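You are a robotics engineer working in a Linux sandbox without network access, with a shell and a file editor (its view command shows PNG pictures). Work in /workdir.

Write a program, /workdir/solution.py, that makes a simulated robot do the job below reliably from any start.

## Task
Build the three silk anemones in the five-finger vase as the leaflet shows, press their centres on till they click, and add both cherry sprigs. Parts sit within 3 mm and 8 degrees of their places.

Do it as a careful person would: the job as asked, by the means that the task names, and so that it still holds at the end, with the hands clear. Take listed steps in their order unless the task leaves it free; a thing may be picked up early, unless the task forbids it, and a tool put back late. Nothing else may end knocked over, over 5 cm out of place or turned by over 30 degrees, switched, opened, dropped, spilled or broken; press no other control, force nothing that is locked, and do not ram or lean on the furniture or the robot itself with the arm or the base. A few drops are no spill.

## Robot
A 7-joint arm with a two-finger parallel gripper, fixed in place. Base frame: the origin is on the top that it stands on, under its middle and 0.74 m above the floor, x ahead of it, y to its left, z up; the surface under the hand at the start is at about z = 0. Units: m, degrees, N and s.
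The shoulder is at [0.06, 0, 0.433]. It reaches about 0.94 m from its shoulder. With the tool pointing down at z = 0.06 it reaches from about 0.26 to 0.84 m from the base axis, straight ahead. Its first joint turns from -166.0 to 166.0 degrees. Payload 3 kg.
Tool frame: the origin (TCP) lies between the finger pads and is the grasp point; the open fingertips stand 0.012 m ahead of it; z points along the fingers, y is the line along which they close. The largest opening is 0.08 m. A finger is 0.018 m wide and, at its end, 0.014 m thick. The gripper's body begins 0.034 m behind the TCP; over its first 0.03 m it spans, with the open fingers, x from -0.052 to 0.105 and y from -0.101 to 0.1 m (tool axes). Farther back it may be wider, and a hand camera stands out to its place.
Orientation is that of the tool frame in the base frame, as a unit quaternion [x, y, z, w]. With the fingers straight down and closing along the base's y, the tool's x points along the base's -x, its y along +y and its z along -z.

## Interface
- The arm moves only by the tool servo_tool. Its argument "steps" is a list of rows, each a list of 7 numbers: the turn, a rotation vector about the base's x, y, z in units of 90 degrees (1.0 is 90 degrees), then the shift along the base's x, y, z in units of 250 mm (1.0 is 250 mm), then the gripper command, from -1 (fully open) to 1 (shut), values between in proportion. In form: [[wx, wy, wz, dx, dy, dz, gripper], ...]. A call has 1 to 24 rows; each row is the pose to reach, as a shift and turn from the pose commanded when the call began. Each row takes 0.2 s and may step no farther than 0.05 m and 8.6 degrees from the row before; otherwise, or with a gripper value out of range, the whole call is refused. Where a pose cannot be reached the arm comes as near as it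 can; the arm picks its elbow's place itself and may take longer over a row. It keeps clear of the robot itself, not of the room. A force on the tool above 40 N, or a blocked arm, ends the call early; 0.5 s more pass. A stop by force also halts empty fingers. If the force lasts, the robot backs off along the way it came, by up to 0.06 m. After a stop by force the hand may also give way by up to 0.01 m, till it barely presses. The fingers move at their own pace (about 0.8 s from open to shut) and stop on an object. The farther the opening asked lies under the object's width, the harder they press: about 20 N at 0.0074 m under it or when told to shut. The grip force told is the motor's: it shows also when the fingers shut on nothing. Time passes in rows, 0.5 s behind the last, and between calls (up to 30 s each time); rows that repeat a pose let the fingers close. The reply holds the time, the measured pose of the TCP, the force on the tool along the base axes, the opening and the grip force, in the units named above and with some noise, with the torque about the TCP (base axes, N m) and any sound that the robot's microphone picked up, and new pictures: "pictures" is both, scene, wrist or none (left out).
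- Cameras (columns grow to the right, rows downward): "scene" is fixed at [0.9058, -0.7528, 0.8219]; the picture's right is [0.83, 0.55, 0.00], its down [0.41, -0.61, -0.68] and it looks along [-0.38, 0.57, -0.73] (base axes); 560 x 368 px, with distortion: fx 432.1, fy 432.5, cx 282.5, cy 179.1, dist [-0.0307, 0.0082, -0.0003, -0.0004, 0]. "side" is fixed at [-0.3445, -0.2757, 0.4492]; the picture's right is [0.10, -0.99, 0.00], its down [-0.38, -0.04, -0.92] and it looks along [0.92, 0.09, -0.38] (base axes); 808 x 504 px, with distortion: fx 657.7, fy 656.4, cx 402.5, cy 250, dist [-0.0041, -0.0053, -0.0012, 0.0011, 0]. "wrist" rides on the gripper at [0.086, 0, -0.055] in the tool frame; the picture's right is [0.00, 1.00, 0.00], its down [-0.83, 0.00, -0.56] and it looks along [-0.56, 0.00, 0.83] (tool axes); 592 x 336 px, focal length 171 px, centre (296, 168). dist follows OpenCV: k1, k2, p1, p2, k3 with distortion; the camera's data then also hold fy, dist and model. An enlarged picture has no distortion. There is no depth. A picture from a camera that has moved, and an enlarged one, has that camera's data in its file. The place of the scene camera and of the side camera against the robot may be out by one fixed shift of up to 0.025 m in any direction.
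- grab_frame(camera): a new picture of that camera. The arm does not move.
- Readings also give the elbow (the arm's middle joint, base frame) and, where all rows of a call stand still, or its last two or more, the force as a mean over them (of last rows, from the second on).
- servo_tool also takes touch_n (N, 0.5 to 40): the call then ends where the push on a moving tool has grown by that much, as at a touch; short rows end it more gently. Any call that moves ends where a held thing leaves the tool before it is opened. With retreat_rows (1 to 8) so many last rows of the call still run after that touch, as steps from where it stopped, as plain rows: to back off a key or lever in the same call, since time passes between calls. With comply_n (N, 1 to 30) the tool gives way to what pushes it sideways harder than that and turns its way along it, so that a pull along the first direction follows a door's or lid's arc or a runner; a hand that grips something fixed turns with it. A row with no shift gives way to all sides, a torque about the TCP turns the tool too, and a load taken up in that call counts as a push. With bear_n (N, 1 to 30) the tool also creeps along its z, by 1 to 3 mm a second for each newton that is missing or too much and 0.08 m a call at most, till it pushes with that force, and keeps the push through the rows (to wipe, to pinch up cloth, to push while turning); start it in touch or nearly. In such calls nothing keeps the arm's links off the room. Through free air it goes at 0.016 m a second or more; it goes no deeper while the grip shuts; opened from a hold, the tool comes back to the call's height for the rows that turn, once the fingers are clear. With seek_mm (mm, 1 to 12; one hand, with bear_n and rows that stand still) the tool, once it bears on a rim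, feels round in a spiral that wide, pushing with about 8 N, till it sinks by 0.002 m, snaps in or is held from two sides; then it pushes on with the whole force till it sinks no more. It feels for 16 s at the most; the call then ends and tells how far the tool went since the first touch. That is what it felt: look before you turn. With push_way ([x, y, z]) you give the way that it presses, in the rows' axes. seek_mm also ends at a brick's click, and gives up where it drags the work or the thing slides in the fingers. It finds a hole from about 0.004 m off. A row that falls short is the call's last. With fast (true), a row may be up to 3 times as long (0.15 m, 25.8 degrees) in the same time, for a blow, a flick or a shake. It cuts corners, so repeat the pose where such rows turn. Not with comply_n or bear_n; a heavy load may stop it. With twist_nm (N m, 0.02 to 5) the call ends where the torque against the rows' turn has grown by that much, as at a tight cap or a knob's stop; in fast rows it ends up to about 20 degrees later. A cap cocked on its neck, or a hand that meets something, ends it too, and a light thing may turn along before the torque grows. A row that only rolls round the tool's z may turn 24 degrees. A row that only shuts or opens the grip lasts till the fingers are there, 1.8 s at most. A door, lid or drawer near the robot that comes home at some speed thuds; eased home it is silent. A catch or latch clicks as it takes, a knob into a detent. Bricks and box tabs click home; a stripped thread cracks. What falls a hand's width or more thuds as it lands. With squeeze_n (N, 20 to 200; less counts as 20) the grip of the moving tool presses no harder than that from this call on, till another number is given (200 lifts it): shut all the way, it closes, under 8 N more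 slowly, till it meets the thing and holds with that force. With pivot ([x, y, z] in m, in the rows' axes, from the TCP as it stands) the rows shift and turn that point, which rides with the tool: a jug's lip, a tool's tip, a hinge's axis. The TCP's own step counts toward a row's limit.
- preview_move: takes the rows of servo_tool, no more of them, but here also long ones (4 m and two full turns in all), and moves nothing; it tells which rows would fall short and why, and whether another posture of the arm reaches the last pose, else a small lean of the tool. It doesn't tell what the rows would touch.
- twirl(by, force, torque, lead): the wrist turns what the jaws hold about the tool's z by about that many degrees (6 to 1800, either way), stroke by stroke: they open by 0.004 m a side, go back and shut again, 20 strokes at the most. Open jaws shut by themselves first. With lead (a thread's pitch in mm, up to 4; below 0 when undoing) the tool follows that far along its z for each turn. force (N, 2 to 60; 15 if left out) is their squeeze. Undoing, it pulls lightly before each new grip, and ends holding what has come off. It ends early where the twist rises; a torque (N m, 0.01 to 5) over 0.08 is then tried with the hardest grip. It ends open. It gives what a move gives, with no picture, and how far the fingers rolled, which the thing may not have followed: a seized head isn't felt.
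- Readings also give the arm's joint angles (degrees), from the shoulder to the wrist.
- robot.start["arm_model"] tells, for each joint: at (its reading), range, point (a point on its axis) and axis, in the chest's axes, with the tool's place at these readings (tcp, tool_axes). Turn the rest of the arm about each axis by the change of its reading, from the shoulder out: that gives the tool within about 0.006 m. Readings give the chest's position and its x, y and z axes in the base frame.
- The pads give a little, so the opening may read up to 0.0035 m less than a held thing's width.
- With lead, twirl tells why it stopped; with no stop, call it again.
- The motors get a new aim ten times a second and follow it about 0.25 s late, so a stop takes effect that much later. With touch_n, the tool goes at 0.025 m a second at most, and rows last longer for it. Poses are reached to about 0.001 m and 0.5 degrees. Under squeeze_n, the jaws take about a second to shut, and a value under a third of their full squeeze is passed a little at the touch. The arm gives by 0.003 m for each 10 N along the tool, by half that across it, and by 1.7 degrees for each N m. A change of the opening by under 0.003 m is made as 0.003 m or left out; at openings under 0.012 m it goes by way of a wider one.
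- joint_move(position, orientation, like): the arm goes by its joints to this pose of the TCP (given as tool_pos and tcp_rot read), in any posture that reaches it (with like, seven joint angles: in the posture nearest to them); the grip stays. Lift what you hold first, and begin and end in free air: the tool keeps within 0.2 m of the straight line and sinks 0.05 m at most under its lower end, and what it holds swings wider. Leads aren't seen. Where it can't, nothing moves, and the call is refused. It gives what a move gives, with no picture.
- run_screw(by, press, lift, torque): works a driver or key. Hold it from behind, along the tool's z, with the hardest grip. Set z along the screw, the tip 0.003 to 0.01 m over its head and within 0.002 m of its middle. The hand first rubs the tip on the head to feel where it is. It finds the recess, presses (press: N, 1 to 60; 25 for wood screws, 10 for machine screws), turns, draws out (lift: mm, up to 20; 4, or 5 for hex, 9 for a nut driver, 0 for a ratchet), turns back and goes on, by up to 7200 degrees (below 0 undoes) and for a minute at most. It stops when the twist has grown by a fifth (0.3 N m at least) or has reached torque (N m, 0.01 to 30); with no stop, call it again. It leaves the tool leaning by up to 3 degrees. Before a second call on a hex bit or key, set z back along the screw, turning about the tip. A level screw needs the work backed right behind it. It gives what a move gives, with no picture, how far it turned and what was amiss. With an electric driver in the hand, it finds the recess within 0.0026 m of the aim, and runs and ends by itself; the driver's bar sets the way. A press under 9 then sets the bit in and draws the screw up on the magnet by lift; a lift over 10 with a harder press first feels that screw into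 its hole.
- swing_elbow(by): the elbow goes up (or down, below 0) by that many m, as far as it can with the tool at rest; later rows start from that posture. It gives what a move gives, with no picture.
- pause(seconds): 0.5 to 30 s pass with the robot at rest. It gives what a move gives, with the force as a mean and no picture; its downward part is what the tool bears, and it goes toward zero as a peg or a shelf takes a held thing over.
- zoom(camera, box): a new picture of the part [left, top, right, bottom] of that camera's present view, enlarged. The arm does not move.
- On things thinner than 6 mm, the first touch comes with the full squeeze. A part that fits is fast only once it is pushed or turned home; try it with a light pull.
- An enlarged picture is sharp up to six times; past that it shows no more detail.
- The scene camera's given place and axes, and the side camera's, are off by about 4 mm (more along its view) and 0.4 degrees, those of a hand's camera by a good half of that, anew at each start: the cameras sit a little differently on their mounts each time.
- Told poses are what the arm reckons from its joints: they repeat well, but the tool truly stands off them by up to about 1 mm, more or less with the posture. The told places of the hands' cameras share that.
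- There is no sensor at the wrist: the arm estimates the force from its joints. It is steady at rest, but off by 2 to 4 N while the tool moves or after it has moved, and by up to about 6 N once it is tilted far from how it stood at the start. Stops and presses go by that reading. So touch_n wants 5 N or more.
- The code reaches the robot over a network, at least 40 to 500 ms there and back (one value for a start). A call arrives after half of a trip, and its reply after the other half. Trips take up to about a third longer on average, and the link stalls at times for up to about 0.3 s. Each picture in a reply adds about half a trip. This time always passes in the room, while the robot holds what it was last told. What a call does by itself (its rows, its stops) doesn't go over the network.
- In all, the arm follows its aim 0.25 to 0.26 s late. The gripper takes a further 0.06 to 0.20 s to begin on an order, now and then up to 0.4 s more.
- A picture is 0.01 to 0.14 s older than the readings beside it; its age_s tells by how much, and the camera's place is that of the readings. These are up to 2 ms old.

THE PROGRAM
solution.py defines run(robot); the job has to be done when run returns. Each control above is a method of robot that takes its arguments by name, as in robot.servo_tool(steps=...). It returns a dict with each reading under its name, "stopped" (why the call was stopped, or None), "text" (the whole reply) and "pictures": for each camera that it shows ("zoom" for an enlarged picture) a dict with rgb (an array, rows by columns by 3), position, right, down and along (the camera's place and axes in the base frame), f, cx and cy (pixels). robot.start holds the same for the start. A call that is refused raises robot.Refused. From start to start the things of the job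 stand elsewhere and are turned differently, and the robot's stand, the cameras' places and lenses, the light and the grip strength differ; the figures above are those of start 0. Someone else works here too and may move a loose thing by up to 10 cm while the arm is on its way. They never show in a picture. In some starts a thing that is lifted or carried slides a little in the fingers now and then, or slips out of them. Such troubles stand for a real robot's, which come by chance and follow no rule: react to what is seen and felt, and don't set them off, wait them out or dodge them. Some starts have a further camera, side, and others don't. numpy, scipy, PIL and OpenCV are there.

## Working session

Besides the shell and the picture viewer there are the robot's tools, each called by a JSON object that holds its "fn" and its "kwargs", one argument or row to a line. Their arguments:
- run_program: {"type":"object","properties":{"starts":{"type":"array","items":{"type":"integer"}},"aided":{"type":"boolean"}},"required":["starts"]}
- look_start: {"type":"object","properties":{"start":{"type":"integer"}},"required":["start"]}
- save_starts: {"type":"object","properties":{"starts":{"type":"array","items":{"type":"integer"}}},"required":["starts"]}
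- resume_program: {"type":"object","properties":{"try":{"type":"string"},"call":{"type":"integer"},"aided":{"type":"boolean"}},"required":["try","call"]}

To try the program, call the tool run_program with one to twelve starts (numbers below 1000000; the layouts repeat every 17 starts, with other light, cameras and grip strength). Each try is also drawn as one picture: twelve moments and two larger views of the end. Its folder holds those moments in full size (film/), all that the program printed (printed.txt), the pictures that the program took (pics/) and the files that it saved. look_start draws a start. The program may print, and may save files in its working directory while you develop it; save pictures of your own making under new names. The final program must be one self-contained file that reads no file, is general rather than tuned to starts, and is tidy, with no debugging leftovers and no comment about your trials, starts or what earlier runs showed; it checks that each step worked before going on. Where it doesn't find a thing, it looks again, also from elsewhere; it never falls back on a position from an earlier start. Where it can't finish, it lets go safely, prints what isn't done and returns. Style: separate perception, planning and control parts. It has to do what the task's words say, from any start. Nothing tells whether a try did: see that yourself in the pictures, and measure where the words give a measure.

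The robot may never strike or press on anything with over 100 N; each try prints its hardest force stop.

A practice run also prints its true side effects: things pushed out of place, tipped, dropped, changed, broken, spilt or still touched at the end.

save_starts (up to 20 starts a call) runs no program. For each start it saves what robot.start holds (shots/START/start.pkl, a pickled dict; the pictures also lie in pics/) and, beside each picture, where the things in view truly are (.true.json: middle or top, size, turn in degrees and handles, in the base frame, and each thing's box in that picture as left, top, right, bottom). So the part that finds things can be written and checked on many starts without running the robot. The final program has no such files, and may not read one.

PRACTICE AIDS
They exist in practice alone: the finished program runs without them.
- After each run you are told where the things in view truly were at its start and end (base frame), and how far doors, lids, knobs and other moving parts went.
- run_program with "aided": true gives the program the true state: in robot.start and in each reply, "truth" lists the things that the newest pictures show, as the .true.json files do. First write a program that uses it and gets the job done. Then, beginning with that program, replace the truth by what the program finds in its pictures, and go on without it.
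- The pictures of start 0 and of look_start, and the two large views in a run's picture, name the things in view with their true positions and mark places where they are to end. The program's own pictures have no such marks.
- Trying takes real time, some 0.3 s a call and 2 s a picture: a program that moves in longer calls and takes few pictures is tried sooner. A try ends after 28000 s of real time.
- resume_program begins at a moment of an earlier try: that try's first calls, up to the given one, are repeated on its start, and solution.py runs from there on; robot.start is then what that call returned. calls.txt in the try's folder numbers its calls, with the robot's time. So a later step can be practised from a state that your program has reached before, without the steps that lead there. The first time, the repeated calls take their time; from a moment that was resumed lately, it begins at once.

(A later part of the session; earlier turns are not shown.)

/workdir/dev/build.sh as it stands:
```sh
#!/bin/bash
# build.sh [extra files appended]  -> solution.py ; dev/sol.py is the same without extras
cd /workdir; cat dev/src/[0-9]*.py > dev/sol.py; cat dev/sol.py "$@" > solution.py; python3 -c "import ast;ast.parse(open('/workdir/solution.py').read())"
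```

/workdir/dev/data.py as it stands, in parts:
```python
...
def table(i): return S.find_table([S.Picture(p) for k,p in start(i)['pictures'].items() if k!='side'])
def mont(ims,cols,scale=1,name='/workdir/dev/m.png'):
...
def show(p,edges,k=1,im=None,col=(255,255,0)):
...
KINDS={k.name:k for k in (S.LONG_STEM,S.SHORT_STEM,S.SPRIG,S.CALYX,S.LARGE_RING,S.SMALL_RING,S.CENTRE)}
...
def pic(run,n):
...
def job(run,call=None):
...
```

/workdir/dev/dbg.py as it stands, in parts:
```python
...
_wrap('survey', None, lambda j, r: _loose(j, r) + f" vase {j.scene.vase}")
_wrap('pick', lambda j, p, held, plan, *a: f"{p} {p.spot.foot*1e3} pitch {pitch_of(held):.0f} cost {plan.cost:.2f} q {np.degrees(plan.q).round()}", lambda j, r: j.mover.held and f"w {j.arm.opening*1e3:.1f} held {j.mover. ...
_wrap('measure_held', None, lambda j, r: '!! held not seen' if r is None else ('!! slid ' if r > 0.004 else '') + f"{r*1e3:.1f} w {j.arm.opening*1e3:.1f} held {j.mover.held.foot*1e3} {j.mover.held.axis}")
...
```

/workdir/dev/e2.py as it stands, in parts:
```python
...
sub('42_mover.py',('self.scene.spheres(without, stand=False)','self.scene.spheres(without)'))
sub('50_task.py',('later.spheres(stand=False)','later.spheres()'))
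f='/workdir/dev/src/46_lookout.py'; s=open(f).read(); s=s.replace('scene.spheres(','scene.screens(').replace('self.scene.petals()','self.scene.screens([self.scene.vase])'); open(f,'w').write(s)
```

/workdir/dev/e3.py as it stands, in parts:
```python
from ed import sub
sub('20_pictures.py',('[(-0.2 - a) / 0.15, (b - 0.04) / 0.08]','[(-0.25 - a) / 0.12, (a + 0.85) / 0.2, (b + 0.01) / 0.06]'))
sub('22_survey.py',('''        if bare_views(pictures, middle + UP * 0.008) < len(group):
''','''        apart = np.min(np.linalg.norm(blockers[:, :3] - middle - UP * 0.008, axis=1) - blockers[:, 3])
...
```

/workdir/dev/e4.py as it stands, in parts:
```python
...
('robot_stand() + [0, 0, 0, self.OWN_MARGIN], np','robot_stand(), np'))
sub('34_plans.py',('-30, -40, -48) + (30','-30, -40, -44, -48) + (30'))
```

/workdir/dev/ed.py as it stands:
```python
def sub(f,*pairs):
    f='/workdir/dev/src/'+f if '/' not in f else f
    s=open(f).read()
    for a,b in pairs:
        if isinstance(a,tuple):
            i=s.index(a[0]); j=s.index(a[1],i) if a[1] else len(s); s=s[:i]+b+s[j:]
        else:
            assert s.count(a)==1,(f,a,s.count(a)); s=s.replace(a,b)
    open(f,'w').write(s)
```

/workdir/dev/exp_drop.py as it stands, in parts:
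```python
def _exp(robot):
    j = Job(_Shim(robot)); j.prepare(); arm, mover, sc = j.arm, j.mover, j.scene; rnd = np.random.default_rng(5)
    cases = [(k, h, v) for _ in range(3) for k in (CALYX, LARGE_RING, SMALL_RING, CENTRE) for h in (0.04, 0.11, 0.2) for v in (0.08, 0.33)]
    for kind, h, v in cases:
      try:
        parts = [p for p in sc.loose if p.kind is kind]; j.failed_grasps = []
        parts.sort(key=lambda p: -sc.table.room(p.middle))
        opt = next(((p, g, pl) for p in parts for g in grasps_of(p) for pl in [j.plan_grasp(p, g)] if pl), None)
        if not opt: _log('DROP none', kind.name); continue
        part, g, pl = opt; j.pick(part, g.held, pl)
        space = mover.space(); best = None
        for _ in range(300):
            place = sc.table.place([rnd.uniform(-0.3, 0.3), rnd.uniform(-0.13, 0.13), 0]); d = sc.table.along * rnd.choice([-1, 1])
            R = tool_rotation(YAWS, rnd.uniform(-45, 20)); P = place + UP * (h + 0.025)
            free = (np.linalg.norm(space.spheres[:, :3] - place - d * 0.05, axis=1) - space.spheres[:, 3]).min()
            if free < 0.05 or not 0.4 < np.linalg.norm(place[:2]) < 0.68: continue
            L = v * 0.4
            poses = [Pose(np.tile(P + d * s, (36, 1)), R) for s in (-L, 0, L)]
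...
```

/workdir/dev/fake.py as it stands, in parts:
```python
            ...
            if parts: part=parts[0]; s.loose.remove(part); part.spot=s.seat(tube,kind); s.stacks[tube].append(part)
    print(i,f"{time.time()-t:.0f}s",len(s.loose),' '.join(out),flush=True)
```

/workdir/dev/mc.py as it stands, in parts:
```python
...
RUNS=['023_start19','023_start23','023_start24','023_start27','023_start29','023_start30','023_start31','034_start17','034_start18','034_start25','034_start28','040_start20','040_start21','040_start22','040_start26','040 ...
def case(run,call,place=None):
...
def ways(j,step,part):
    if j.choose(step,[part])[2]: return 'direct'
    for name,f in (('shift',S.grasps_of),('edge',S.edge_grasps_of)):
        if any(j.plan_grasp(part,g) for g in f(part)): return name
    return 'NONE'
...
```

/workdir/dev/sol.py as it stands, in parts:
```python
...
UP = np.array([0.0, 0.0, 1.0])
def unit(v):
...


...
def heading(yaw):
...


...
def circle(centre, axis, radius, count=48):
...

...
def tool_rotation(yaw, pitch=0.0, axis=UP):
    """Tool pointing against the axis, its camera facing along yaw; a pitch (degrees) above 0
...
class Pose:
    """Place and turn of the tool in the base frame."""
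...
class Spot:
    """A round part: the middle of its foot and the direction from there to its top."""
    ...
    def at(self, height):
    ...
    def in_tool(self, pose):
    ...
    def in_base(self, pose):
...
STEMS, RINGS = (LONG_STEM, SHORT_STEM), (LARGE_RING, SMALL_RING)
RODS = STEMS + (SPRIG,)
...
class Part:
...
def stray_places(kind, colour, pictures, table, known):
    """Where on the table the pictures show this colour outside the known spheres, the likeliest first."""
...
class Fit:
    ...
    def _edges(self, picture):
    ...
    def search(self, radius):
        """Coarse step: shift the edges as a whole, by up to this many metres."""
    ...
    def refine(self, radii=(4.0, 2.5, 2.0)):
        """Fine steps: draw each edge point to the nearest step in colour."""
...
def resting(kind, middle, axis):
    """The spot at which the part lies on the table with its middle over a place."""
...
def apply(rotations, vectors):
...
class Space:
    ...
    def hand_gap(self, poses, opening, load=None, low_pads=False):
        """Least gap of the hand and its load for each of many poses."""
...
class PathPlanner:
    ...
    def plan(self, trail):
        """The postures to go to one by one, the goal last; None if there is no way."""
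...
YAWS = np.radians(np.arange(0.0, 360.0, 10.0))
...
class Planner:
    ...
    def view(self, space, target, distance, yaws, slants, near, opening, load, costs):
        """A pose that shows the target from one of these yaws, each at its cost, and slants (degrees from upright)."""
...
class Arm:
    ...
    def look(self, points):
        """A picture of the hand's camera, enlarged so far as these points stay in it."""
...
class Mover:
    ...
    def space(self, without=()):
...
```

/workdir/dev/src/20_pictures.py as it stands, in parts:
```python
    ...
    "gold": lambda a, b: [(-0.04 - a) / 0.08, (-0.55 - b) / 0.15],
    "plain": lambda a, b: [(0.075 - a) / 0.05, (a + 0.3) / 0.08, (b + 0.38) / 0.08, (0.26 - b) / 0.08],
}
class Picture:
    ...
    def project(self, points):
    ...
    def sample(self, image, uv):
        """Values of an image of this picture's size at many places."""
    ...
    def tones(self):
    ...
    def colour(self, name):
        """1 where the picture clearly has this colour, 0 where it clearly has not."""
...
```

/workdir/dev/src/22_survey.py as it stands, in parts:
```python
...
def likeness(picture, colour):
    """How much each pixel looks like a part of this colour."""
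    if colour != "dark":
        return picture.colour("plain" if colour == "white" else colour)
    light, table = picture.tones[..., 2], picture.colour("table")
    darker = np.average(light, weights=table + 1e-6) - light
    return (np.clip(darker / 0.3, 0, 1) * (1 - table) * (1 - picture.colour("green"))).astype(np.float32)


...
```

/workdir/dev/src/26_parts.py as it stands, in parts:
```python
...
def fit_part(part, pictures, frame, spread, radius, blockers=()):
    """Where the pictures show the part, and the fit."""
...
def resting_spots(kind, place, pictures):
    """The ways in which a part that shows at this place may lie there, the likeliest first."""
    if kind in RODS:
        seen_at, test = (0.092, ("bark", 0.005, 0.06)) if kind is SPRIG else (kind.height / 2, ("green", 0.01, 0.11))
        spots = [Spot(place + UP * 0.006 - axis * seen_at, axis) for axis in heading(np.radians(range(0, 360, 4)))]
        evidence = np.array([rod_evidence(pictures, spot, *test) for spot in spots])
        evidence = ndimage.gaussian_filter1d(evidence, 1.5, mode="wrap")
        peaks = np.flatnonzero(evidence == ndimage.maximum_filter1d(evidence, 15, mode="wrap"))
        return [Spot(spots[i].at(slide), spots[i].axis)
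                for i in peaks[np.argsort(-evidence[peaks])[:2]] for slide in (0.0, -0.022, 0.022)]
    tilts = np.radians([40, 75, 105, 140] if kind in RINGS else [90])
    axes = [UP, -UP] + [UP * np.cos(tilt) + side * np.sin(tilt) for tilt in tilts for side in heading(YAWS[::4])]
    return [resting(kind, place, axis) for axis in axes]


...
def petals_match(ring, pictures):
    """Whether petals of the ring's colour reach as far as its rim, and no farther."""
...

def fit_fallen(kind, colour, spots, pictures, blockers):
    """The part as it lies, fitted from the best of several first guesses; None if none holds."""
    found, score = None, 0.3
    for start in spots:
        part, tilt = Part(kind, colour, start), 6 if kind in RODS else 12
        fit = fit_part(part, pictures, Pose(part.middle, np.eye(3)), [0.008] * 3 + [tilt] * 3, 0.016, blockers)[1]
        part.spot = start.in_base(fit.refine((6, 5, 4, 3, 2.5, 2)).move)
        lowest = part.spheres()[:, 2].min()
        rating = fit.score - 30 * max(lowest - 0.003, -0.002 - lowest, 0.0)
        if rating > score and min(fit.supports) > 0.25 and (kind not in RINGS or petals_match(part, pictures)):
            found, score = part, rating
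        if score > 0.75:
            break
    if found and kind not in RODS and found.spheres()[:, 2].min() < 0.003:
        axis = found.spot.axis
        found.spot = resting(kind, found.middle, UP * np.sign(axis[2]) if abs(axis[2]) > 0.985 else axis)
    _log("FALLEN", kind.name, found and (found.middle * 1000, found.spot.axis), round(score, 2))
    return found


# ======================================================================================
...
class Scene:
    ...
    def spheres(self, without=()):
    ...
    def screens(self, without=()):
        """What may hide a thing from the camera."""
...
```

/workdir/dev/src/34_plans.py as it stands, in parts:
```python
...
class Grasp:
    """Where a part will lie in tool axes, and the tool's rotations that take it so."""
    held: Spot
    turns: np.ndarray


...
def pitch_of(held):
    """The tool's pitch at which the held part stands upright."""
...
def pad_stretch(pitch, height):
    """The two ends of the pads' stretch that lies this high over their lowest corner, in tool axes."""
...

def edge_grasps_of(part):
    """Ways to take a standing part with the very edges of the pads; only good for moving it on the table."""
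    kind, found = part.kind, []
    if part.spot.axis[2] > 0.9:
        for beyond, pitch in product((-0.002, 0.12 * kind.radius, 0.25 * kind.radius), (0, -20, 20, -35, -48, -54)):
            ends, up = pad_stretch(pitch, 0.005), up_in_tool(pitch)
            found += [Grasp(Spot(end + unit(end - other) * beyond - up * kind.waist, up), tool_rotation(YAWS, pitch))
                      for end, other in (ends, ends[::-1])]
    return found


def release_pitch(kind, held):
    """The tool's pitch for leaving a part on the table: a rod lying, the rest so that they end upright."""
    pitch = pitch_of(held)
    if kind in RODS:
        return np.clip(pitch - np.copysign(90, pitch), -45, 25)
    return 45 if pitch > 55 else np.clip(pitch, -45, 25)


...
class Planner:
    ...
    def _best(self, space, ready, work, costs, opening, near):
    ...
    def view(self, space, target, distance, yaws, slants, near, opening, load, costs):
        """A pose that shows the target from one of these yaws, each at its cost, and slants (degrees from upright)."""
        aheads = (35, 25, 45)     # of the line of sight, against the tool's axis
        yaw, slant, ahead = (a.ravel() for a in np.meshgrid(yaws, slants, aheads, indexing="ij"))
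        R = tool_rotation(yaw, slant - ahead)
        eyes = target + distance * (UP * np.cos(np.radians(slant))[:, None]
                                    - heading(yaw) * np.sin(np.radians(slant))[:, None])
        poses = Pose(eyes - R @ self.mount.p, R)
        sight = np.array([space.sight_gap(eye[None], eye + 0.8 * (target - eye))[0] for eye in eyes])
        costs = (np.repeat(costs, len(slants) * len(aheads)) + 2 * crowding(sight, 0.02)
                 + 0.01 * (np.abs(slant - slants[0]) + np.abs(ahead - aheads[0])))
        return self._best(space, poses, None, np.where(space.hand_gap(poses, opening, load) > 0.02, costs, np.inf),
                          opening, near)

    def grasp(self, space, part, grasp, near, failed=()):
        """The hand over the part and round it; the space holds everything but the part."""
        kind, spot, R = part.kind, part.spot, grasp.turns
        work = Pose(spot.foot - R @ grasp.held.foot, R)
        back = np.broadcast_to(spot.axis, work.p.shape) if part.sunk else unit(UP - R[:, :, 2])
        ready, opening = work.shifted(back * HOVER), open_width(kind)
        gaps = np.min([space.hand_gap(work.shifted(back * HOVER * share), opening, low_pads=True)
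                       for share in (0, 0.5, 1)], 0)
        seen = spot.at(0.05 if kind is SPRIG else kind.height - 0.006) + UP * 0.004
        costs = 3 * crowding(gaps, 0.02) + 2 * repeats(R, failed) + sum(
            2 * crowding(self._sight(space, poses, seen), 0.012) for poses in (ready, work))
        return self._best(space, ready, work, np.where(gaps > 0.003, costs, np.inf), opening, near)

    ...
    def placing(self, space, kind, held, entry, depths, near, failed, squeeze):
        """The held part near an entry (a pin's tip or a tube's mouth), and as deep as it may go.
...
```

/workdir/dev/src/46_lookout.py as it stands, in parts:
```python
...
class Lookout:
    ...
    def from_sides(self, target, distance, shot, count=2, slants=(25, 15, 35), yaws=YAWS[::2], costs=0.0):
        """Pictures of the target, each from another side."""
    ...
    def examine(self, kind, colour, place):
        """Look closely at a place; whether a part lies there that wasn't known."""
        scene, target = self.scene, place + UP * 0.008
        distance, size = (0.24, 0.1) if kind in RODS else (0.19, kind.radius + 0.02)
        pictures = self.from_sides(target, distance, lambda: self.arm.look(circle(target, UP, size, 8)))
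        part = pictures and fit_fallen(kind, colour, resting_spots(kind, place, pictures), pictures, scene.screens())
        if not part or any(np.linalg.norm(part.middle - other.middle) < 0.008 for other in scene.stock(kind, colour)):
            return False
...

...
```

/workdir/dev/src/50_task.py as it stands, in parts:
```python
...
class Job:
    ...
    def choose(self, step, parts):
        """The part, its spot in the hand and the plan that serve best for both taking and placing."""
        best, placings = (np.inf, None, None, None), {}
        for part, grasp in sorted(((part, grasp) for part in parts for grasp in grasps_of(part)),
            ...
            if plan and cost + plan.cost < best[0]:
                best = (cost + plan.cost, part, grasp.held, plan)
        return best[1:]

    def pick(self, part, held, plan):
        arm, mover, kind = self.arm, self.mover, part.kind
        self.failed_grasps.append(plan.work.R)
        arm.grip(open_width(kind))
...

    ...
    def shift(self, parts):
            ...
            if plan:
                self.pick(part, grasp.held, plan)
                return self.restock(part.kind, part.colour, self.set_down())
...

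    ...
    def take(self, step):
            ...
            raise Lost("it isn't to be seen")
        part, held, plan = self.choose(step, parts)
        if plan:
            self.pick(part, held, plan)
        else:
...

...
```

```bash
cd /workdir/dev; python3 - <<'E'
from ed import sub
sub('20_pictures.py',('''    "plain": lambda''','''    "dark": lambda a, b: [(0.03 - a) / 0.06, (a + 0.35) / 0.08, (b + 0.2) / 0.08, (0.3 - b) / 0.08],
    "plain": lambda'''))
sub('22_survey.py',('''    light, table = picture.tones[..., 2], picture.colour("table")
    darker = np.average(light, weights=table + 1e-6) - light
    return (np.clip(darker / 0.3, 0, 1) * (1 - table) * (1 - picture.colour("green"))).astype(np.float32)
''','''    light = picture.tones[..., 2]
    darker = np.average(light, weights=picture.colour("table") + 1e-6) - light
    return (np.clip(darker / 0.3, 0, 1) * picture.colour("dark")).astype(np.float32)
'''))
E
grep -n "COLOURS" src/*.py; sed -n 1,150p src/22_survey.py | grep -n "colour(" ; cat > cen.py <<'E'
"""tones of centres over many runs"""
from data import *
import re
np.set_printoptions(precision=2,suppress=True,linewidth=200)
for d in sorted(glob.glob('/workdir/runs/0[45][0-9]_start*')):
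    run=d.split('/')[-1]
    try: L=open(d+'/log.txt').read()
    except: continue
    m=re.search(r'pick centre \[([^\]]*)\].*?\n.*?fit_at \[(\d+)\]|pick centre \[([^\]]*)\].*?\n.*?measure \[(\d+)\]',L)
    if not m: continue
    g=[x for x in m.groups() if x]; pos=np.array(g[0].split(),float)/1e3
    try: p=pic(run,int(g[1]))
    except: continue
    pts=np.vstack([S.circle(pos+S.UP*0.018,S.UP,r,12) for r in (0.001,0.003)])
    t=p.sample(p.tones,p.project(pts)); print(run,np.median(t,0),p.sample(S.likeness(p,'dark'),p.project(pts)).mean().round(2))
E
./build.sh dev/dbg.py; python3 cen.py | head -40
```

```text
src/20_pictures.py:7:COLOURS = {
src/20_pictures.py:124:            margins = COLOURS[name](self.tones[..., 0], self.tones[..., 1])
src/26_parts.py:84:                          colour=part.colour if part.colour in COLOURS else "plain", weight=0.6, rough=True)
131:    masks = {name: picture.colour(name) > 0.5 for name in ("red", "blue", "green", "pink")}
133:    masks["plain"] = (picture.colour("plain") > 0.5) & ~hubs
040_start20 [-0.11  0.12  3.91] 1.0
040_start21 [-0.12  0.08  3.77] 1.0
040_start22 [-0.1   0.09  3.63] 1.0
040_start26 [-0.13  0.05  3.56] 1.0
040_start32 [-0.12  0.08  3.39] 1.0
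040_start33 [-0.1   0.1   4.03] 1.0
047_start85 [-0.11  0.08  3.82] 1.0
047_start86 [-0.09  0.09  3.75] 1.0
047_start87 [-0.15  0.07  3.37] 1.0
047_start88 [-0.12  0.05  3.73] 1.0
047_start89 [-0.13  0.07  3.64] 1.0
047_start90 [-0.11  0.09  3.68] 1.0
047_start91 [-0.15  0.11  3.26] 1.0
047_start92 [-0.09  0.13  3.42] 1.0
047_start93 [-0.1   0.09  3.85] 1.0
047_start94 [-0.12  0.09  3.53] 1.0
047_start95 [-0.12  0.09  3.61] 1.0
047_start96 [-0.11  0.05  3.68] 1.0
053_start100 [-0.13  0.08  3.54] 1.0
053_start101 [-0.13  0.1   3.69] 1.0
053_start102 [-0.09  0.09  4.04] 1.0
053_start103 [-0.11  0.17  2.87] 0.99
053_start104 [-0.13  0.05  3.64] 1.0
053_start105 [-0.13  0.09  3.44] 1.0
053_start106 [-0.1  0.1  3.9] 1.0
053_start107 [-0.11  0.07  3.94] 1.0
053_start108 [-0.15  0.1   3.48] 1.0
053_start97 [-0.09  0.11  3.94] 0.91
053_start98 [-0.1   0.09  3.39] 0.98
053_start99 [-0.12  0.11  3.55] 1.0
054_start106 [-0.1   0.09  4.09] 1.0
```

```bash
cd /workdir/dev; python3 - <<'E'
from ed import sub
sub('26_parts.py',('''    found, score = None, 0.3
    for start in spots:
        part, tilt = Part(kind, colour, start), 6 if kind in RODS else 12
        fit = fit_part(part, pictures, Pose(part.middle, np.eye(3)), [0.008] * 3 + [tilt] * 3, 0.016, blockers)[1]
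''','''    found, score, tilt = None, 0.3, 6 if kind in RODS else 12
    flat, free = [0.008, 0.008, 0.0005, 1, 1, 0], [0.008] * 3 + [tilt] * 3
    for start, spread in [(spot, flat) for spot in spots if abs(spot.axis[2]) > 0.99] + [(spot, free) for spot in spots]:
        part = Part(kind, colour, start)
        fit = fit_part(part, pictures, Pose(part.middle, np.eye(3)), spread, 0.016, blockers)[1]
'''))
sub('34_plans.py',('''        return self._best(space, poses, None, np.where(space.hand_gap(poses, opening, load) > 0.02, costs, np.inf),
                          opening, near)
''','''        free = (space.hand_gap(poses, opening, load) > 0.02) & (sight > 0)
        return self._best(space, poses, None, np.where(free, costs, np.inf), opening, near)
'''))
E
./build.sh dev/dbg.py; cat > t.py <<'E'
from data import *
import time
np.set_printoptions(precision=2,suppress=True,linewidth=200)
S._log=print
def first(run): return job(run,sorted(int(f[-8:-4]) for f in glob.glob(f'/workdir/runs/{run}/state*'))[0])
for run,srun,ns,kind,col,place in (('053_start97','053_start97',(26,27),S.CALYX,'green',(508,-120)),('054_start106','053_start106',(138,139),S.CENTRE,'dark',(499,167)),('054_start106','053_start106',(114,115),S.CENTRE,'dark',(483,156.6)),('054_start106','053_start106',(120,121),S.CENTRE,'dark',(443.5,-100.6)),('054_start106','053_start106',(162,163),S.CENTRE,'dark',(443,-100.3)),('054_start106','053_start106',(298,299),S.CENTRE,'dark',(360,45.8)),('054_start106','053_start106',(23,24),S.CALYX,'green',(705,64))):
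    j=first(srun); j.scene.loose=[p for p in j.scene.loose if p.sunk]; ps=[pic(run,n) for n in ns]; place=np.array([*place,0])/1e3
    t=time.time()
    c=S.stray_places(kind,col,ps,j.scene.table,j.scene.screens()); print(run,ns,np.array(c)*1e3,round(time.time()-t,1))
    for pl in (place,*c[:1]): S.fit_fallen(kind,col,S.resting_spots(kind,pl,ps),ps,j.scene.screens())
E
python3 t.py
```

```text
053_start97 (26, 27) [[ 508.98 -119.75    0.  ]] 0.1
FALLEN calyx None 0.3
FALLEN calyx None 0.3
054_start106 (138, 139) [[481.88 155.55   0.  ]] 0.1
FALLEN centre None 0.3
FALLEN centre None 0.3
054_start106 (114, 115) [[479.46 155.05   0.  ]] 0.1
FALLEN centre (array([479.15, 156.15,   8.66]), array([-0.7 ,  0.71, -0.05])) 0.57
FALLEN centre (array([479.14, 156.2 ,   8.64]), array([-0.7 ,  0.71, -0.05])) 0.66
054_start106 (120, 121) [[ 443.28 -101.92    0.  ]] 0.1
FALLEN centre (array([ 443.34, -100.96,   10.15]), array([0., 0., 1.])) 0.55
FALLEN centre (array([ 443.34, -100.95,   10.15]), array([0., 0., 1.])) 0.56
054_start106 (162, 163) [[ 442.71 -100.48    0.  ]] 0.1
FALLEN centre (array([ 442.33, -100.49,   10.15]), array([0., 0., 1.])) 0.45
FALLEN centre (array([ 442.3 , -100.44,   10.15]), array([0., 0., 1.])) 0.42
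054_start106 (298, 299) [[360.45  52.2    0.  ]] 0.1
FALLEN centre (array([359.59,  52.04,   8.49]), array([-0.65,  0.76,  0.  ])) 0.56
FALLEN centre (array([359.53,  51.96,   8.49]), array([-0.65,  0.76,  0.  ])) 0.49
054_start106 (23, 24) [[704.18  63.02   0.  ]] 0.1
FALLEN calyx (array([706.63,  64.85,   5.  ]), array([-0., -0., -1.])) 0.67
FALLEN calyx (array([706.64,  64.87,   5.  ]), array([-0., -0., -1.])) 0.67
```

```bash
cd /workdir/dev; cat > t.py <<'E'
from data import *
import time
np.set_printoptions(precision=2,suppress=True,linewidth=200)
S._log=print
def first(run): return job(run,sorted(int(f[-8:-4]) for f in glob.glob(f'/workdir/runs/{run}/state*'))[0])
ims=[]
for run,srun,ns,kind,col,place,ax in (('053_start97','053_start97',(26,27),S.CALYX,'green',(509,-120),(0,0,1)),('054_start106','053_start106',(138,139),S.CENTRE,'dark',(481,155.5),(-.7,.7,0)),('054_start106','053_start106',(162,163),S.CENTRE,'dark',(443,-100.3),(0,0,1))):
    j=first(srun); j.scene.loose=[p for p in j.scene.loose if p.sunk]; ps=[pic(run,n) for n in ns]; place=np.array([*place,0])/1e3
    part=S.Part(kind,col,S.resting(kind,place,S.unit(np.array(ax,float))))
    sp,fit=S.fit_part(part,ps,S.Pose(part.middle,np.eye(3)),[0.008,0.008,0.0005,1,1,0] if ax[2] else [0.008]*3+[12]*3,0.016,j.scene.screens())
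    fit.refine((6, 5, 4, 3, 2.5, 2))
    print(fit.supports,fit.visible,part.spot.in_base(fit.move).foot*1e3)
    ims+=[show(p,fit._edges(p)) for p in ps]
mont(ims,2,0.9)
E
python3 t.py
```

```text
[np.float64(0.9550908467805128), np.float64(0.13512495236909233)] 1.000000001 [ 508.59 -120.45   -0.05]
[np.float64(0.3737539918031951), np.float64(0.7750767250266413)] 1.0739583343333334 [485.88 149.02   8.47]
[np.float64(0.32361530312559), np.float64(0.5766155998011336)] 1.250000001 [ 442.35 -100.56   -0.83]
```

View /workdir/dev/m.png

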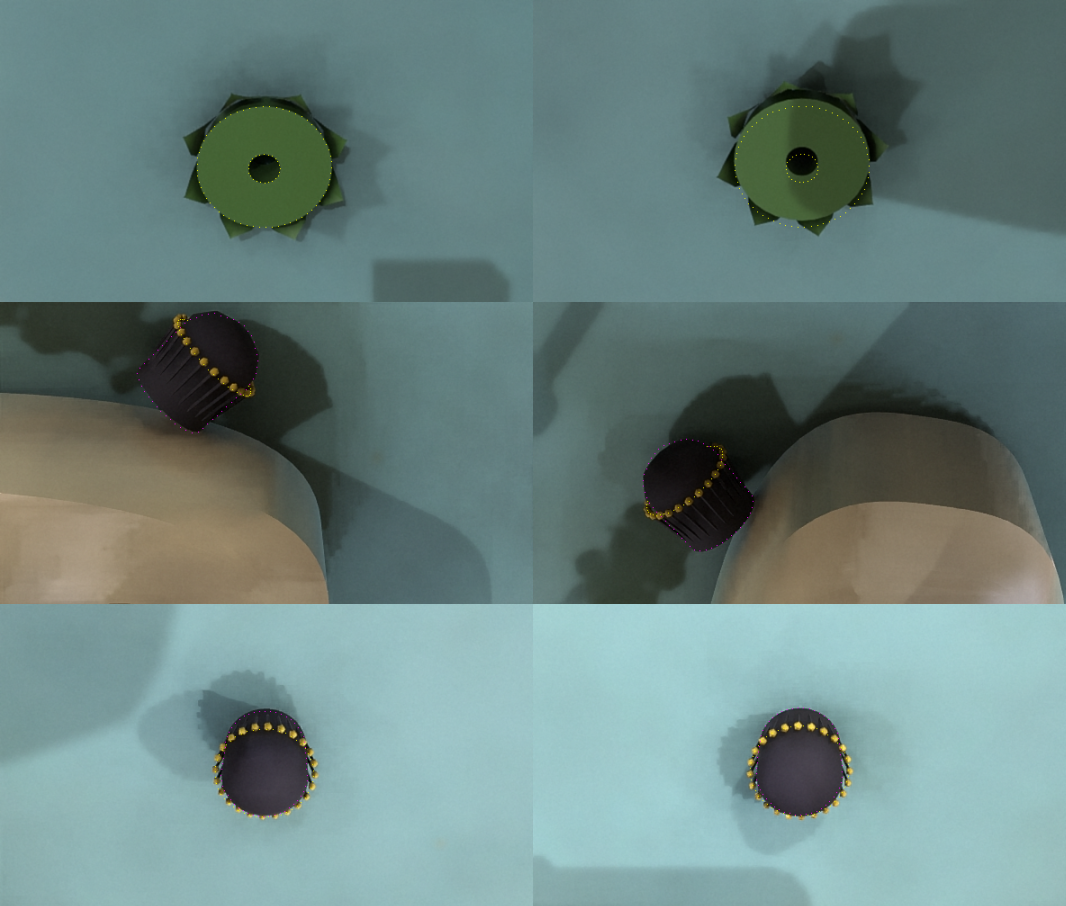

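```bash
cd /workdir/dev; python3 - <<'E'
from ed import sub
sub('26_parts.py',(('def fit_fallen(','    if found and kind not in RODS and found.spheres()'),'''def fit_fallen(kind, colour, spots, pictures, blockers):
    """The part as it lies, fitted from the best of several first guesses; None if none holds.

    Each picture rates a fit by itself, as views from different postures differ by a millimetre or two.
    """
    found, score, tilt = None, 0.3, 6 if kind in RODS else 12
    for start in spots:
        part = Part(kind, colour, start)
        frame = Pose(part.middle, np.eye(3))
        fit = fit_part(part, pictures, frame, [0.008] * 3 + [tilt] * 3, 0.016, blockers)[1]
        part.spot = start.in_base(fit.refine((6, 5, 4, 3, 2.5, 2)).move)
        views = [fit_part(part, [picture], frame, [0.001] * 3 + [2] * 3, 0.003, blockers)[1] for picture in pictures]
        lowest = part.spheres()[:, 2].min()
        rating = np.mean([view.score for view in views]) - 30 * max(lowest - 0.003, -0.002 - lowest, 0.0)
        if (rating > score and min(view.support for view in views) > 0.25
                and (kind not in RINGS or petals_match(part, pictures))):
            found, score = part, rating
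        if score > 0.75:
            break
'''))
sub('26_parts.py',("for side in heading(YAWS[::4])]\n    return [resting","for side in heading(sides)]\n    return [resting"),
 ("    tilts = np.radians([40, 75, 105, 140] if kind in RINGS else [90])\n","    tilts, sides = (np.radians([40, 75, 105, 140]), YAWS[::4]) if kind in RINGS else ([np.pi / 2], YAWS[::2])\n"))
sub('46_lookout.py',('''        distance, size = (0.24, 0.1) if kind in RODS else (0.19, kind.radius + 0.02)
        pictures = self.from_sides(target, distance, lambda: self.arm.look(circle(target, UP, size, 8)))
        part = pictures and fit_fallen(kind, colour, resting_spots(kind, place, pictures), pictures, scene.screens())
''','''        distance, size = (0.24, 0.1) if kind in RODS else (0.19, kind.radius + 0.025)
        pictures = self.from_sides(target, distance, lambda: self.arm.look(circle(target, UP, size, 8)))
        if pictures and kind not in RODS:
            place = next((other for other in stray_places(kind, colour, pictures, scene.table, scene.screens())
                          if np.linalg.norm(other - place) < 0.03), place)
        part = pictures and fit_fallen(kind, colour, resting_spots(kind, place, pictures), pictures, scene.screens())
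'''))
E
./build.sh dev/dbg.py; sed -n '/^def fit_fallen/,/^    return found/p' src/26_parts.py | tail -8; cat > fal.py <<'E'
"""re-run fit_fallen on all logged examinations of some runs"""
from data import *
import re,time
np.set_printoptions(precision=2,suppress=True,linewidth=200)
out=[]
S._log=lambda *a: out.append(a)
for run in sys.argv[2:]:
    srun='053_start106' if 'start106' in run else run
    L=open(f'/workdir/runs/{run}/log.txt').read(); calls=sorted(int(f[-8:-4]) for f in glob.glob(f'/workdir/runs/{srun}/state*'))
    for m in re.finditer(r'find !! (\w+) ([a-z ]+) |\[(\d+)\] examine \[([^\]]*)\](?:(?!examine).)*?fit_fallen \[([0-9, ]+)\].*?FALLEN ([^\n]*)',L,re.S):
        if m.group(1): col,kind=m.group(1),KINDS[m.group(2).strip().replace(' None','')]; continue
        if not re.search(sys.argv[1],kind.name): continue
        call=int(m.group(3)); j=job(srun,max([c for c in calls if c<=call] or calls[:1]) if srun==run else calls[0]); sc=j.scene
        sc.loose=[p for p in sc.loose if p.sunk and kind not in S.RODS]
        ps=[pic(run,int(n)) for n in m.group(5).split(',')]; place=np.array(m.group(4).split(),float)/1e3; t=time.time()
        if kind not in S.RODS: place=next((o for o in S.stray_places(kind,col,ps,sc.table,sc.screens()) if np.linalg.norm(o-place)<0.03),place)
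        f=S.fit_fallen(kind,col,S.resting_spots(kind,place,ps),ps,sc.screens())
        old=re.sub(r'array|[()]| +(?= )','',m.group(6))
        print(run[:3],run[9:],m.group(5),old,'=>',f and (f.middle*1e3).round(1),f and f.spot.axis,out[-1][-1],f'{time.time()-t:.0f}s',flush=True)
E
python3 fal.py 'centre' 054_start106 053_start98 047_start85 | cut -c1-150; python3 fal.py calyx 053_start97
```

```text
            found, score = part, rating
        if score > 0.75:
            break
    if found and kind not in RODS and found.spheres()[:, 2].min() < 0.003:
        axis = found.spot.axis
        found.spot = resting(kind, found.middle, UP * np.sign(axis[2]) if abs(axis[2]) > 0.985 else axis)
    _log("FALLEN", kind.name, found and (found.middle * 1000, found.spot.axis), round(score, 2))
    return found
054 106 112, 113 centre None 0.3 => None None 0.3 2s
054 106 114, 115 centre [479.13, 156.18, 8.65], [-0.7 , 0.71, -0.05] 0.6 => [479.1 156.2   8.6] [-0.7   0.71 -0.05] 0.67 5s
054 106 120, 121 centre [ 443.37, -100.99, 10.15], [0., 0., 1.] 0.54 => [ 443.4 -101.    10.1] [0. 0. 1.] 0.61 4s
054 106 126, 127 centre None 0.3 => None None 0.3 2s
054 106 128, 129 centre None 0.3 => None None 0.3 4s
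054 106 130, 131 centre None 0.3 => None None 0.3 3s
054 106 138, 139 centre None 0.3 => [478.8 156.4   8.6] [-0.69  0.73 -0.04] 0.74 4s
054 106 140, 141 centre None 0.3 => None None 0.3 3s
054 106 142, 143 centre None 0.3 => None None 0.3 3s
054 106 150, 151 centre None 0.3 => None None 0.3 4s
054 106 152, 153 centre None 0.3 => None None 0.3 3s
054 106 158, 159 centre None 0.3 => None None 0.3 3s
054 106 160, 161 centre None 0.3 => None None 0.3 3s
054 106 162, 163 centre [ 442.3 , -100.46, 10.15], [0., 0., 1.] 0.42 => [ 442.3 -100.4   10.1] [0. 0. 1.] 0.63 4s
054 106 166, 167 centre None 0.3 => None None 0.3 3s
054 106 168, 169 centre None 0.3 => None None 0.3 2s
054 106 170, 171 centre [131.27, 105.66, 8.48], [0.83, 0.56, 0.01] 0.79 => [131.3 105.7   8.5] [0.83 0.56 0.01] 0.79 1s
054 106 176, 177 centre [396.88, 90.09, 10.15], [0., 0., 1.] 0.66 => [396.9  90.1  10.1] [0. 0. 1.] 0.66 4s
054 106 182, 183 centre [ 444.15, -101.98, 10.15], [0., 0., 1.] 0.52 => [ 444.1 -102.    10.1] [0. 0. 1.] 0.6 5s
054 106 296, 297 centre None 0.3 => None None 0.3 2s
054 106 298, 299 centre [359.6 , 52.05, 8.49], [-0.65, 0.76, 0. ] 0.55 => [359.5  52.    8.5] [-0.65  0.76  0.  ] 0.55 5s
053 98 16, 17 centre None 0.3 => None None 0.3 5s
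053 98 18, 19 centre [ 501.18, -172.79, 10.15], [0., 0., 1.] 0.58 => [ 501.2 -172.8   10.1] [0. 0. 1.] 0.72 5s
053 98 128, 129 centre [ 209.11, -364.03, 10.15], [0., 0., 1.] 0.54 => [ 209.1 -364.    10.1] [0. 0. 1.] 0.61 5s
047 85 112, 113 centre [ 585.29, -320.15, 10.15], [0., 0., 1.] 0.57 => [ 585.3 -320.2   10.1] [0. 0. 1.] 0.59 5s
053 97 26, 27 calyx None 0.3 => [ 508.3 -119.5    5. ] [0. 0. 1.] 0.94 0s
053 97 83, 84 calyx [ 509.12, -120.26, 5. ], [0., 0., 1.] 0.88 => [ 509.1 -120.3    5. ] [0. 0. 1.] 0.93 0s
```

```bash
cd /workdir/dev; (python3 fal.py 'ring' 047_start89 047_start94 053_start98 053_start105 > a.txt &  python3 fal.py 'ring|sprig' 053_start103 053_start99 > b.txt; wait); cat a.txt b.txt | awk '{o=($0 ~ /None 0.3 =>/); n=($0 ~ /=> None/); if(o!=n) print "DIFF", $0; else if(!o) print $1,$2,$3,$(NF-1),$NF}' | cut -c1-160 | tr '\n' ';'
```

```text
047 89 87, 0.96 1s;047 89 93, 0.96 1s;047 89 99, 0.96 0s;047 89 133, 0.94 0s;047 94 148, 0.86 0s;047 94 203, 0.81 0s;047 94 223, 0.85 0s;053 98 102, 0.8 0s;053 105 88, 0.96 0s;053 105 101, 0.78 0s;053 103 72, 0.72 7s;053 103 78, 0.74 7s;053 103 129, 0.97 0s;053 99 138, 0.79 0s;053 99 145, 0.81 1s;053 99 152, 0.64 3s;053 99 159, 0.74 3s;053 99 166, 0.78 1s;053 99 173, 0.86 1s;053 99 180, 0.8 1s;053 99 187, 0.84 1s;053 99 194, 0.58 3s;053 99 201, 0.6 3s;053 99 208, 0.68 3s;053 99 215, 0.56 4s;
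```

```bash
cd /workdir/dev; python3 - <<'E'
from ed import sub
sub('34_plans.py',(('def edge_grasps_of','def release_pitch'),'''def edge_grasps_of(part):
    """Ways to take a small part with the very edges of the pads; only good for moving it on the table."""
    kind, found = part.kind, []
    height = np.clip(part.spot.at(kind.waist)[2] - 0.002, 0.002, 0.005)
    for beyond, pitch in product((-0.002, 0.12 * kind.radius, 0.25 * kind.radius), (0, -20, 20, -35, -48, -54, 27)):
        ends, turns = pad_stretch(pitch, height), tool_rotation(YAWS, pitch)
        axes = part.spot.axis @ turns
        found += [Grasp(Spot(end + unit(end - other) * beyond - axes * kind.waist, axes), turns)
                  for end, other in (ends, ends[::-1])]
    return [] if kind in RODS else found


'''),
("work = Pose(spot.foot - R @ grasp.held.foot, R)","work = Pose(spot.foot - apply(R, grasp.held.foot), R)"),
('''    """Where a part will lie in tool axes, and the tool's rotations that take it so."""''','''    """The tool's rotations that take a part, and where it will lie in tool axes: for all of them or for each."""'''))
sub('50_task.py',
('''        """The part, its spot in the hand and the plan that serve best for both taking and placing."""
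        best, placings = (np.inf, None, None, None), {}''','''        """The part and the plan for taking it that serve best for both taking and placing."""
        best, placings = (np.inf, None, None), {}'''),
("best = (cost + plan.cost, part, grasp.held, plan)","best = (cost + plan.cost, part, plan)"),
('''    def pick(self, part, held, plan):
        arm, mover, kind = self.arm, self.mover, part.kind
''','''    def pick(self, part, plan):
        arm, mover, kind, held = self.arm, self.mover, part.kind, part.spot.in_tool(plan.work)
'''),
("self.pick(part, grasp.held, plan)","self.pick(part, plan)"),
('''        part, held, plan = self.choose(step, parts)
        if plan:
            self.pick(part, held, plan)''','''        part, plan = self.choose(step, parts)
        if plan:
            self.pick(part, plan)'''))
s=open('dbg.py').read().replace("lambda j, p, held, plan, *a: f\"{p} {p.spot.foot*1e3} pitch {pitch_of(held):.0f}","lambda j, p, plan, *a: f\"{p} {p.spot.foot*1e3} pitch {pitch_of(p.spot.in_tool(plan.work)):.0f}"); open('dbg.py','w').write(s)
s=open('mc.py').read().replace("j.choose(step,[part])[2]","j.choose(step,[part])[1]"); open('mc.py','w').write(s)
s=open('exp_drop.py').read().replace("j.pick(part, g.held, pl)","j.pick(part, pl)"); open('exp_drop.py','w').write(s)
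E
./build.sh dev/dbg.py; cat > mc3.py <<'E'
"""centres that have rolled against the vase or the rack"""
from mc import *
rnd=np.random.default_rng(int(sys.argv[1])); cnt={}
for k in range(int(sys.argv[2])):
    run=rnd.choice(RUNS); calls=[int(f[-8:-4]) for f in sorted(glob.glob(f'/workdir/runs/{run}/state*.pkl'))][12:15]
    if not calls: continue
    j,step,part=case(run,int(rnd.choice(calls)))
    if part.kind is not S.CENTRE: continue
    which=rnd.choice(['vase','vase','rack']); fx=getattr(j.scene,which); a=rnd.uniform(-1,1); side=rnd.choice([-1,1])
    if which=='vase':
        th=rnd.uniform(0,6.28); n=2.6; loc=np.array([(0.11+0.009)*np.sign(np.cos(th))*abs(np.cos(th))**(2/n),(0.038+0.009)*np.sign(np.sin(th))*abs(np.sin(th))**(2/n),0])
    else: loc=np.array([a*0.11,side*(0.022+0.011),0])
    p=fx.place(loc); part.spot=S.resting(S.CENTRE,p,S.heading(rnd.uniform(0,6.28)))
    t=time.time(); w=ways(j,step,part); cnt[which,w]=cnt.get((which,w),0)+1
    print(run,which,loc[:2].round(3),p[:2].round(2),w,round(time.time()-t,1),flush=True)
print(cnt)
E
(python3 mc3.py 1 25 > a.txt & python3 mc3.py 2 25 > b.txt; wait); cat a.txt b.txt | cut -c1-200
```

```text
034_start18 rack [-0.078  0.033] [ 0.67 -0.09] edge 0.6
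023_start29 rack [ 0.072 -0.033] [ 0.08 -0.14] NONE 0.7
034_start28 vase [-0.116 -0.015] [ 0.49 -0.3 ] NONE 0.8
034_start17 vase [0.087 0.038] [ 0.35 -0.02] NONE 0.8
040_start32 vase [-0.033  0.046] [ 0.47 -0.23] edge 0.4
023_start23 rack [0.049 0.033] [ 0.07 -0.15] NONE 0.7
040_start32 rack [ 0.103 -0.033] [ 0.39 -0.12] NONE 0.8
023_start29 vase [-0.096 -0.034] [ 0.44 -0.09] NONE 0.8
034_start17 rack [-0.009  0.033] [ 0.21 -0.28] edge 0.5
034_start17 rack [0.02  0.033] [ 0.18 -0.28] edge 0.5
023_start30 vase [ 0.005 -0.047] [ 0.41 -0.17] NONE 1.0
034_start25 vase [0.054 0.045] [ 0.5  -0.03] edge 0.2
023_start31 vase [ 0.085 -0.038] [ 0.48 -0.23] NONE 0.8
023_start30 vase [-0.081 -0.039] [ 0.41 -0.25] NONE 0.8
034_start17 rack [-0.063 -0.033] [ 0.27 -0.22] edge 0.1
040_start26 rack [-0.077  0.033] [ 0.1  -0.13] NONE 0.6
023_start30 rack [ 0.02  -0.033] [ 0.15 -0.29] edge 0.5
034_start18 vase [ 0.095 -0.034] [ 0.5  -0.08] edge 0.8
023_start29 rack [-0.063  0.033] [ 0.21 -0.22] edge 0.1
023_start30 rack [-0.074  0.033] [ 0.05 -0.25] edge 0.2
040_start26 vase [0.104 0.029] [ 0.33 -0.25] NONE 1.0Traceback (most recent call last):
  File "/workdir/dev/mc3.py", line 7, in <module>
    j,step,part=case(run,int(rnd.choice(calls)))
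                ~~~~^^^^^^^^^^^^^^^^^^^^^^^^^^^^
  File "/workdir/dev/mc.py", line 9, in case
    part=st[0]
         ~~^^^
IndexError: list index out of range
Traceback (most recent call last):
  File "/workdir/dev/mc3.py", line 7, in <module>
    j,step,part=case(run,int(rnd.choice(calls)))
                ~~~~^^^^^^^^^^^^^^^^^^^^^^^^^^^^
  File "/workdir/dev/mc.py", line 9, in case
    part=st[0]
         ~~^^^
IndexError: list index out of range
```

```bash
cd /workdir; dev/build.sh dev/dbg.py; cat dev/rep.py
```

```text
"""rep.py run... : short report of events in the runs' logs"""
import sys,glob,re
for r in sys.argv[1:]:
  for d in sorted(glob.glob(f'/workdir/runs/{int(r):03d}_*' if r.isdigit() else f'/workdir/runs/{r}')):
    L=open(d+'/log.txt').read().split('\n'); step=''; out=[]; low=[]; last=None
    for l in L:
        m=re.match(r'\[(\d+)\] (.*)',l)
        if not m: continue
        n,t=m.groups(); t=t.strip()
        if t.startswith('do_step '): step=t[8:].split(' cpu')[0]; continue
        bad='!!' in t or t.startswith(('FALLEN','Traceback','posture off')) or ('heard' in t and 'snap' not in t) or (t.startswith('~') and 'TOUCH' not in t and 'snap' not in t)
        if t.startswith('DEPTH'):
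            v=[float(x) for x in re.findall(r'-?\d+\.\d+',t)]; bad=v[1]-v[0]>2.5
        if t.startswith('PRESS'): bad=not t.startswith(('PRESS 12','PRESS 16'))
        m=re.match(r'fit (\S+) (\[.*?\]) sup (\S+)',t)
        if m and float(m[3])<0.45 and not re.search('fit_held|fit_fallen',m[1]): low.append(f"{m[1].replace('fit_','').replace('measure','m').replace('part<','')}{m[2]}{m[3]}")
        if bad:
            t=re.sub(r' +',' ',t.replace('!! ','').replace('; the commanded pose is now the measured one',''))[:90]
            if step!=last: out.append(f"\n  {step}:"); last=step
            out.append(f" [{n}] {t};")
    print(d.split('/')[-1], '' if 'Traceback' not in '\n'.join(L) else L[-3][:120], ''.join(out))
    if low: print('  low:',' '.join(low))
```

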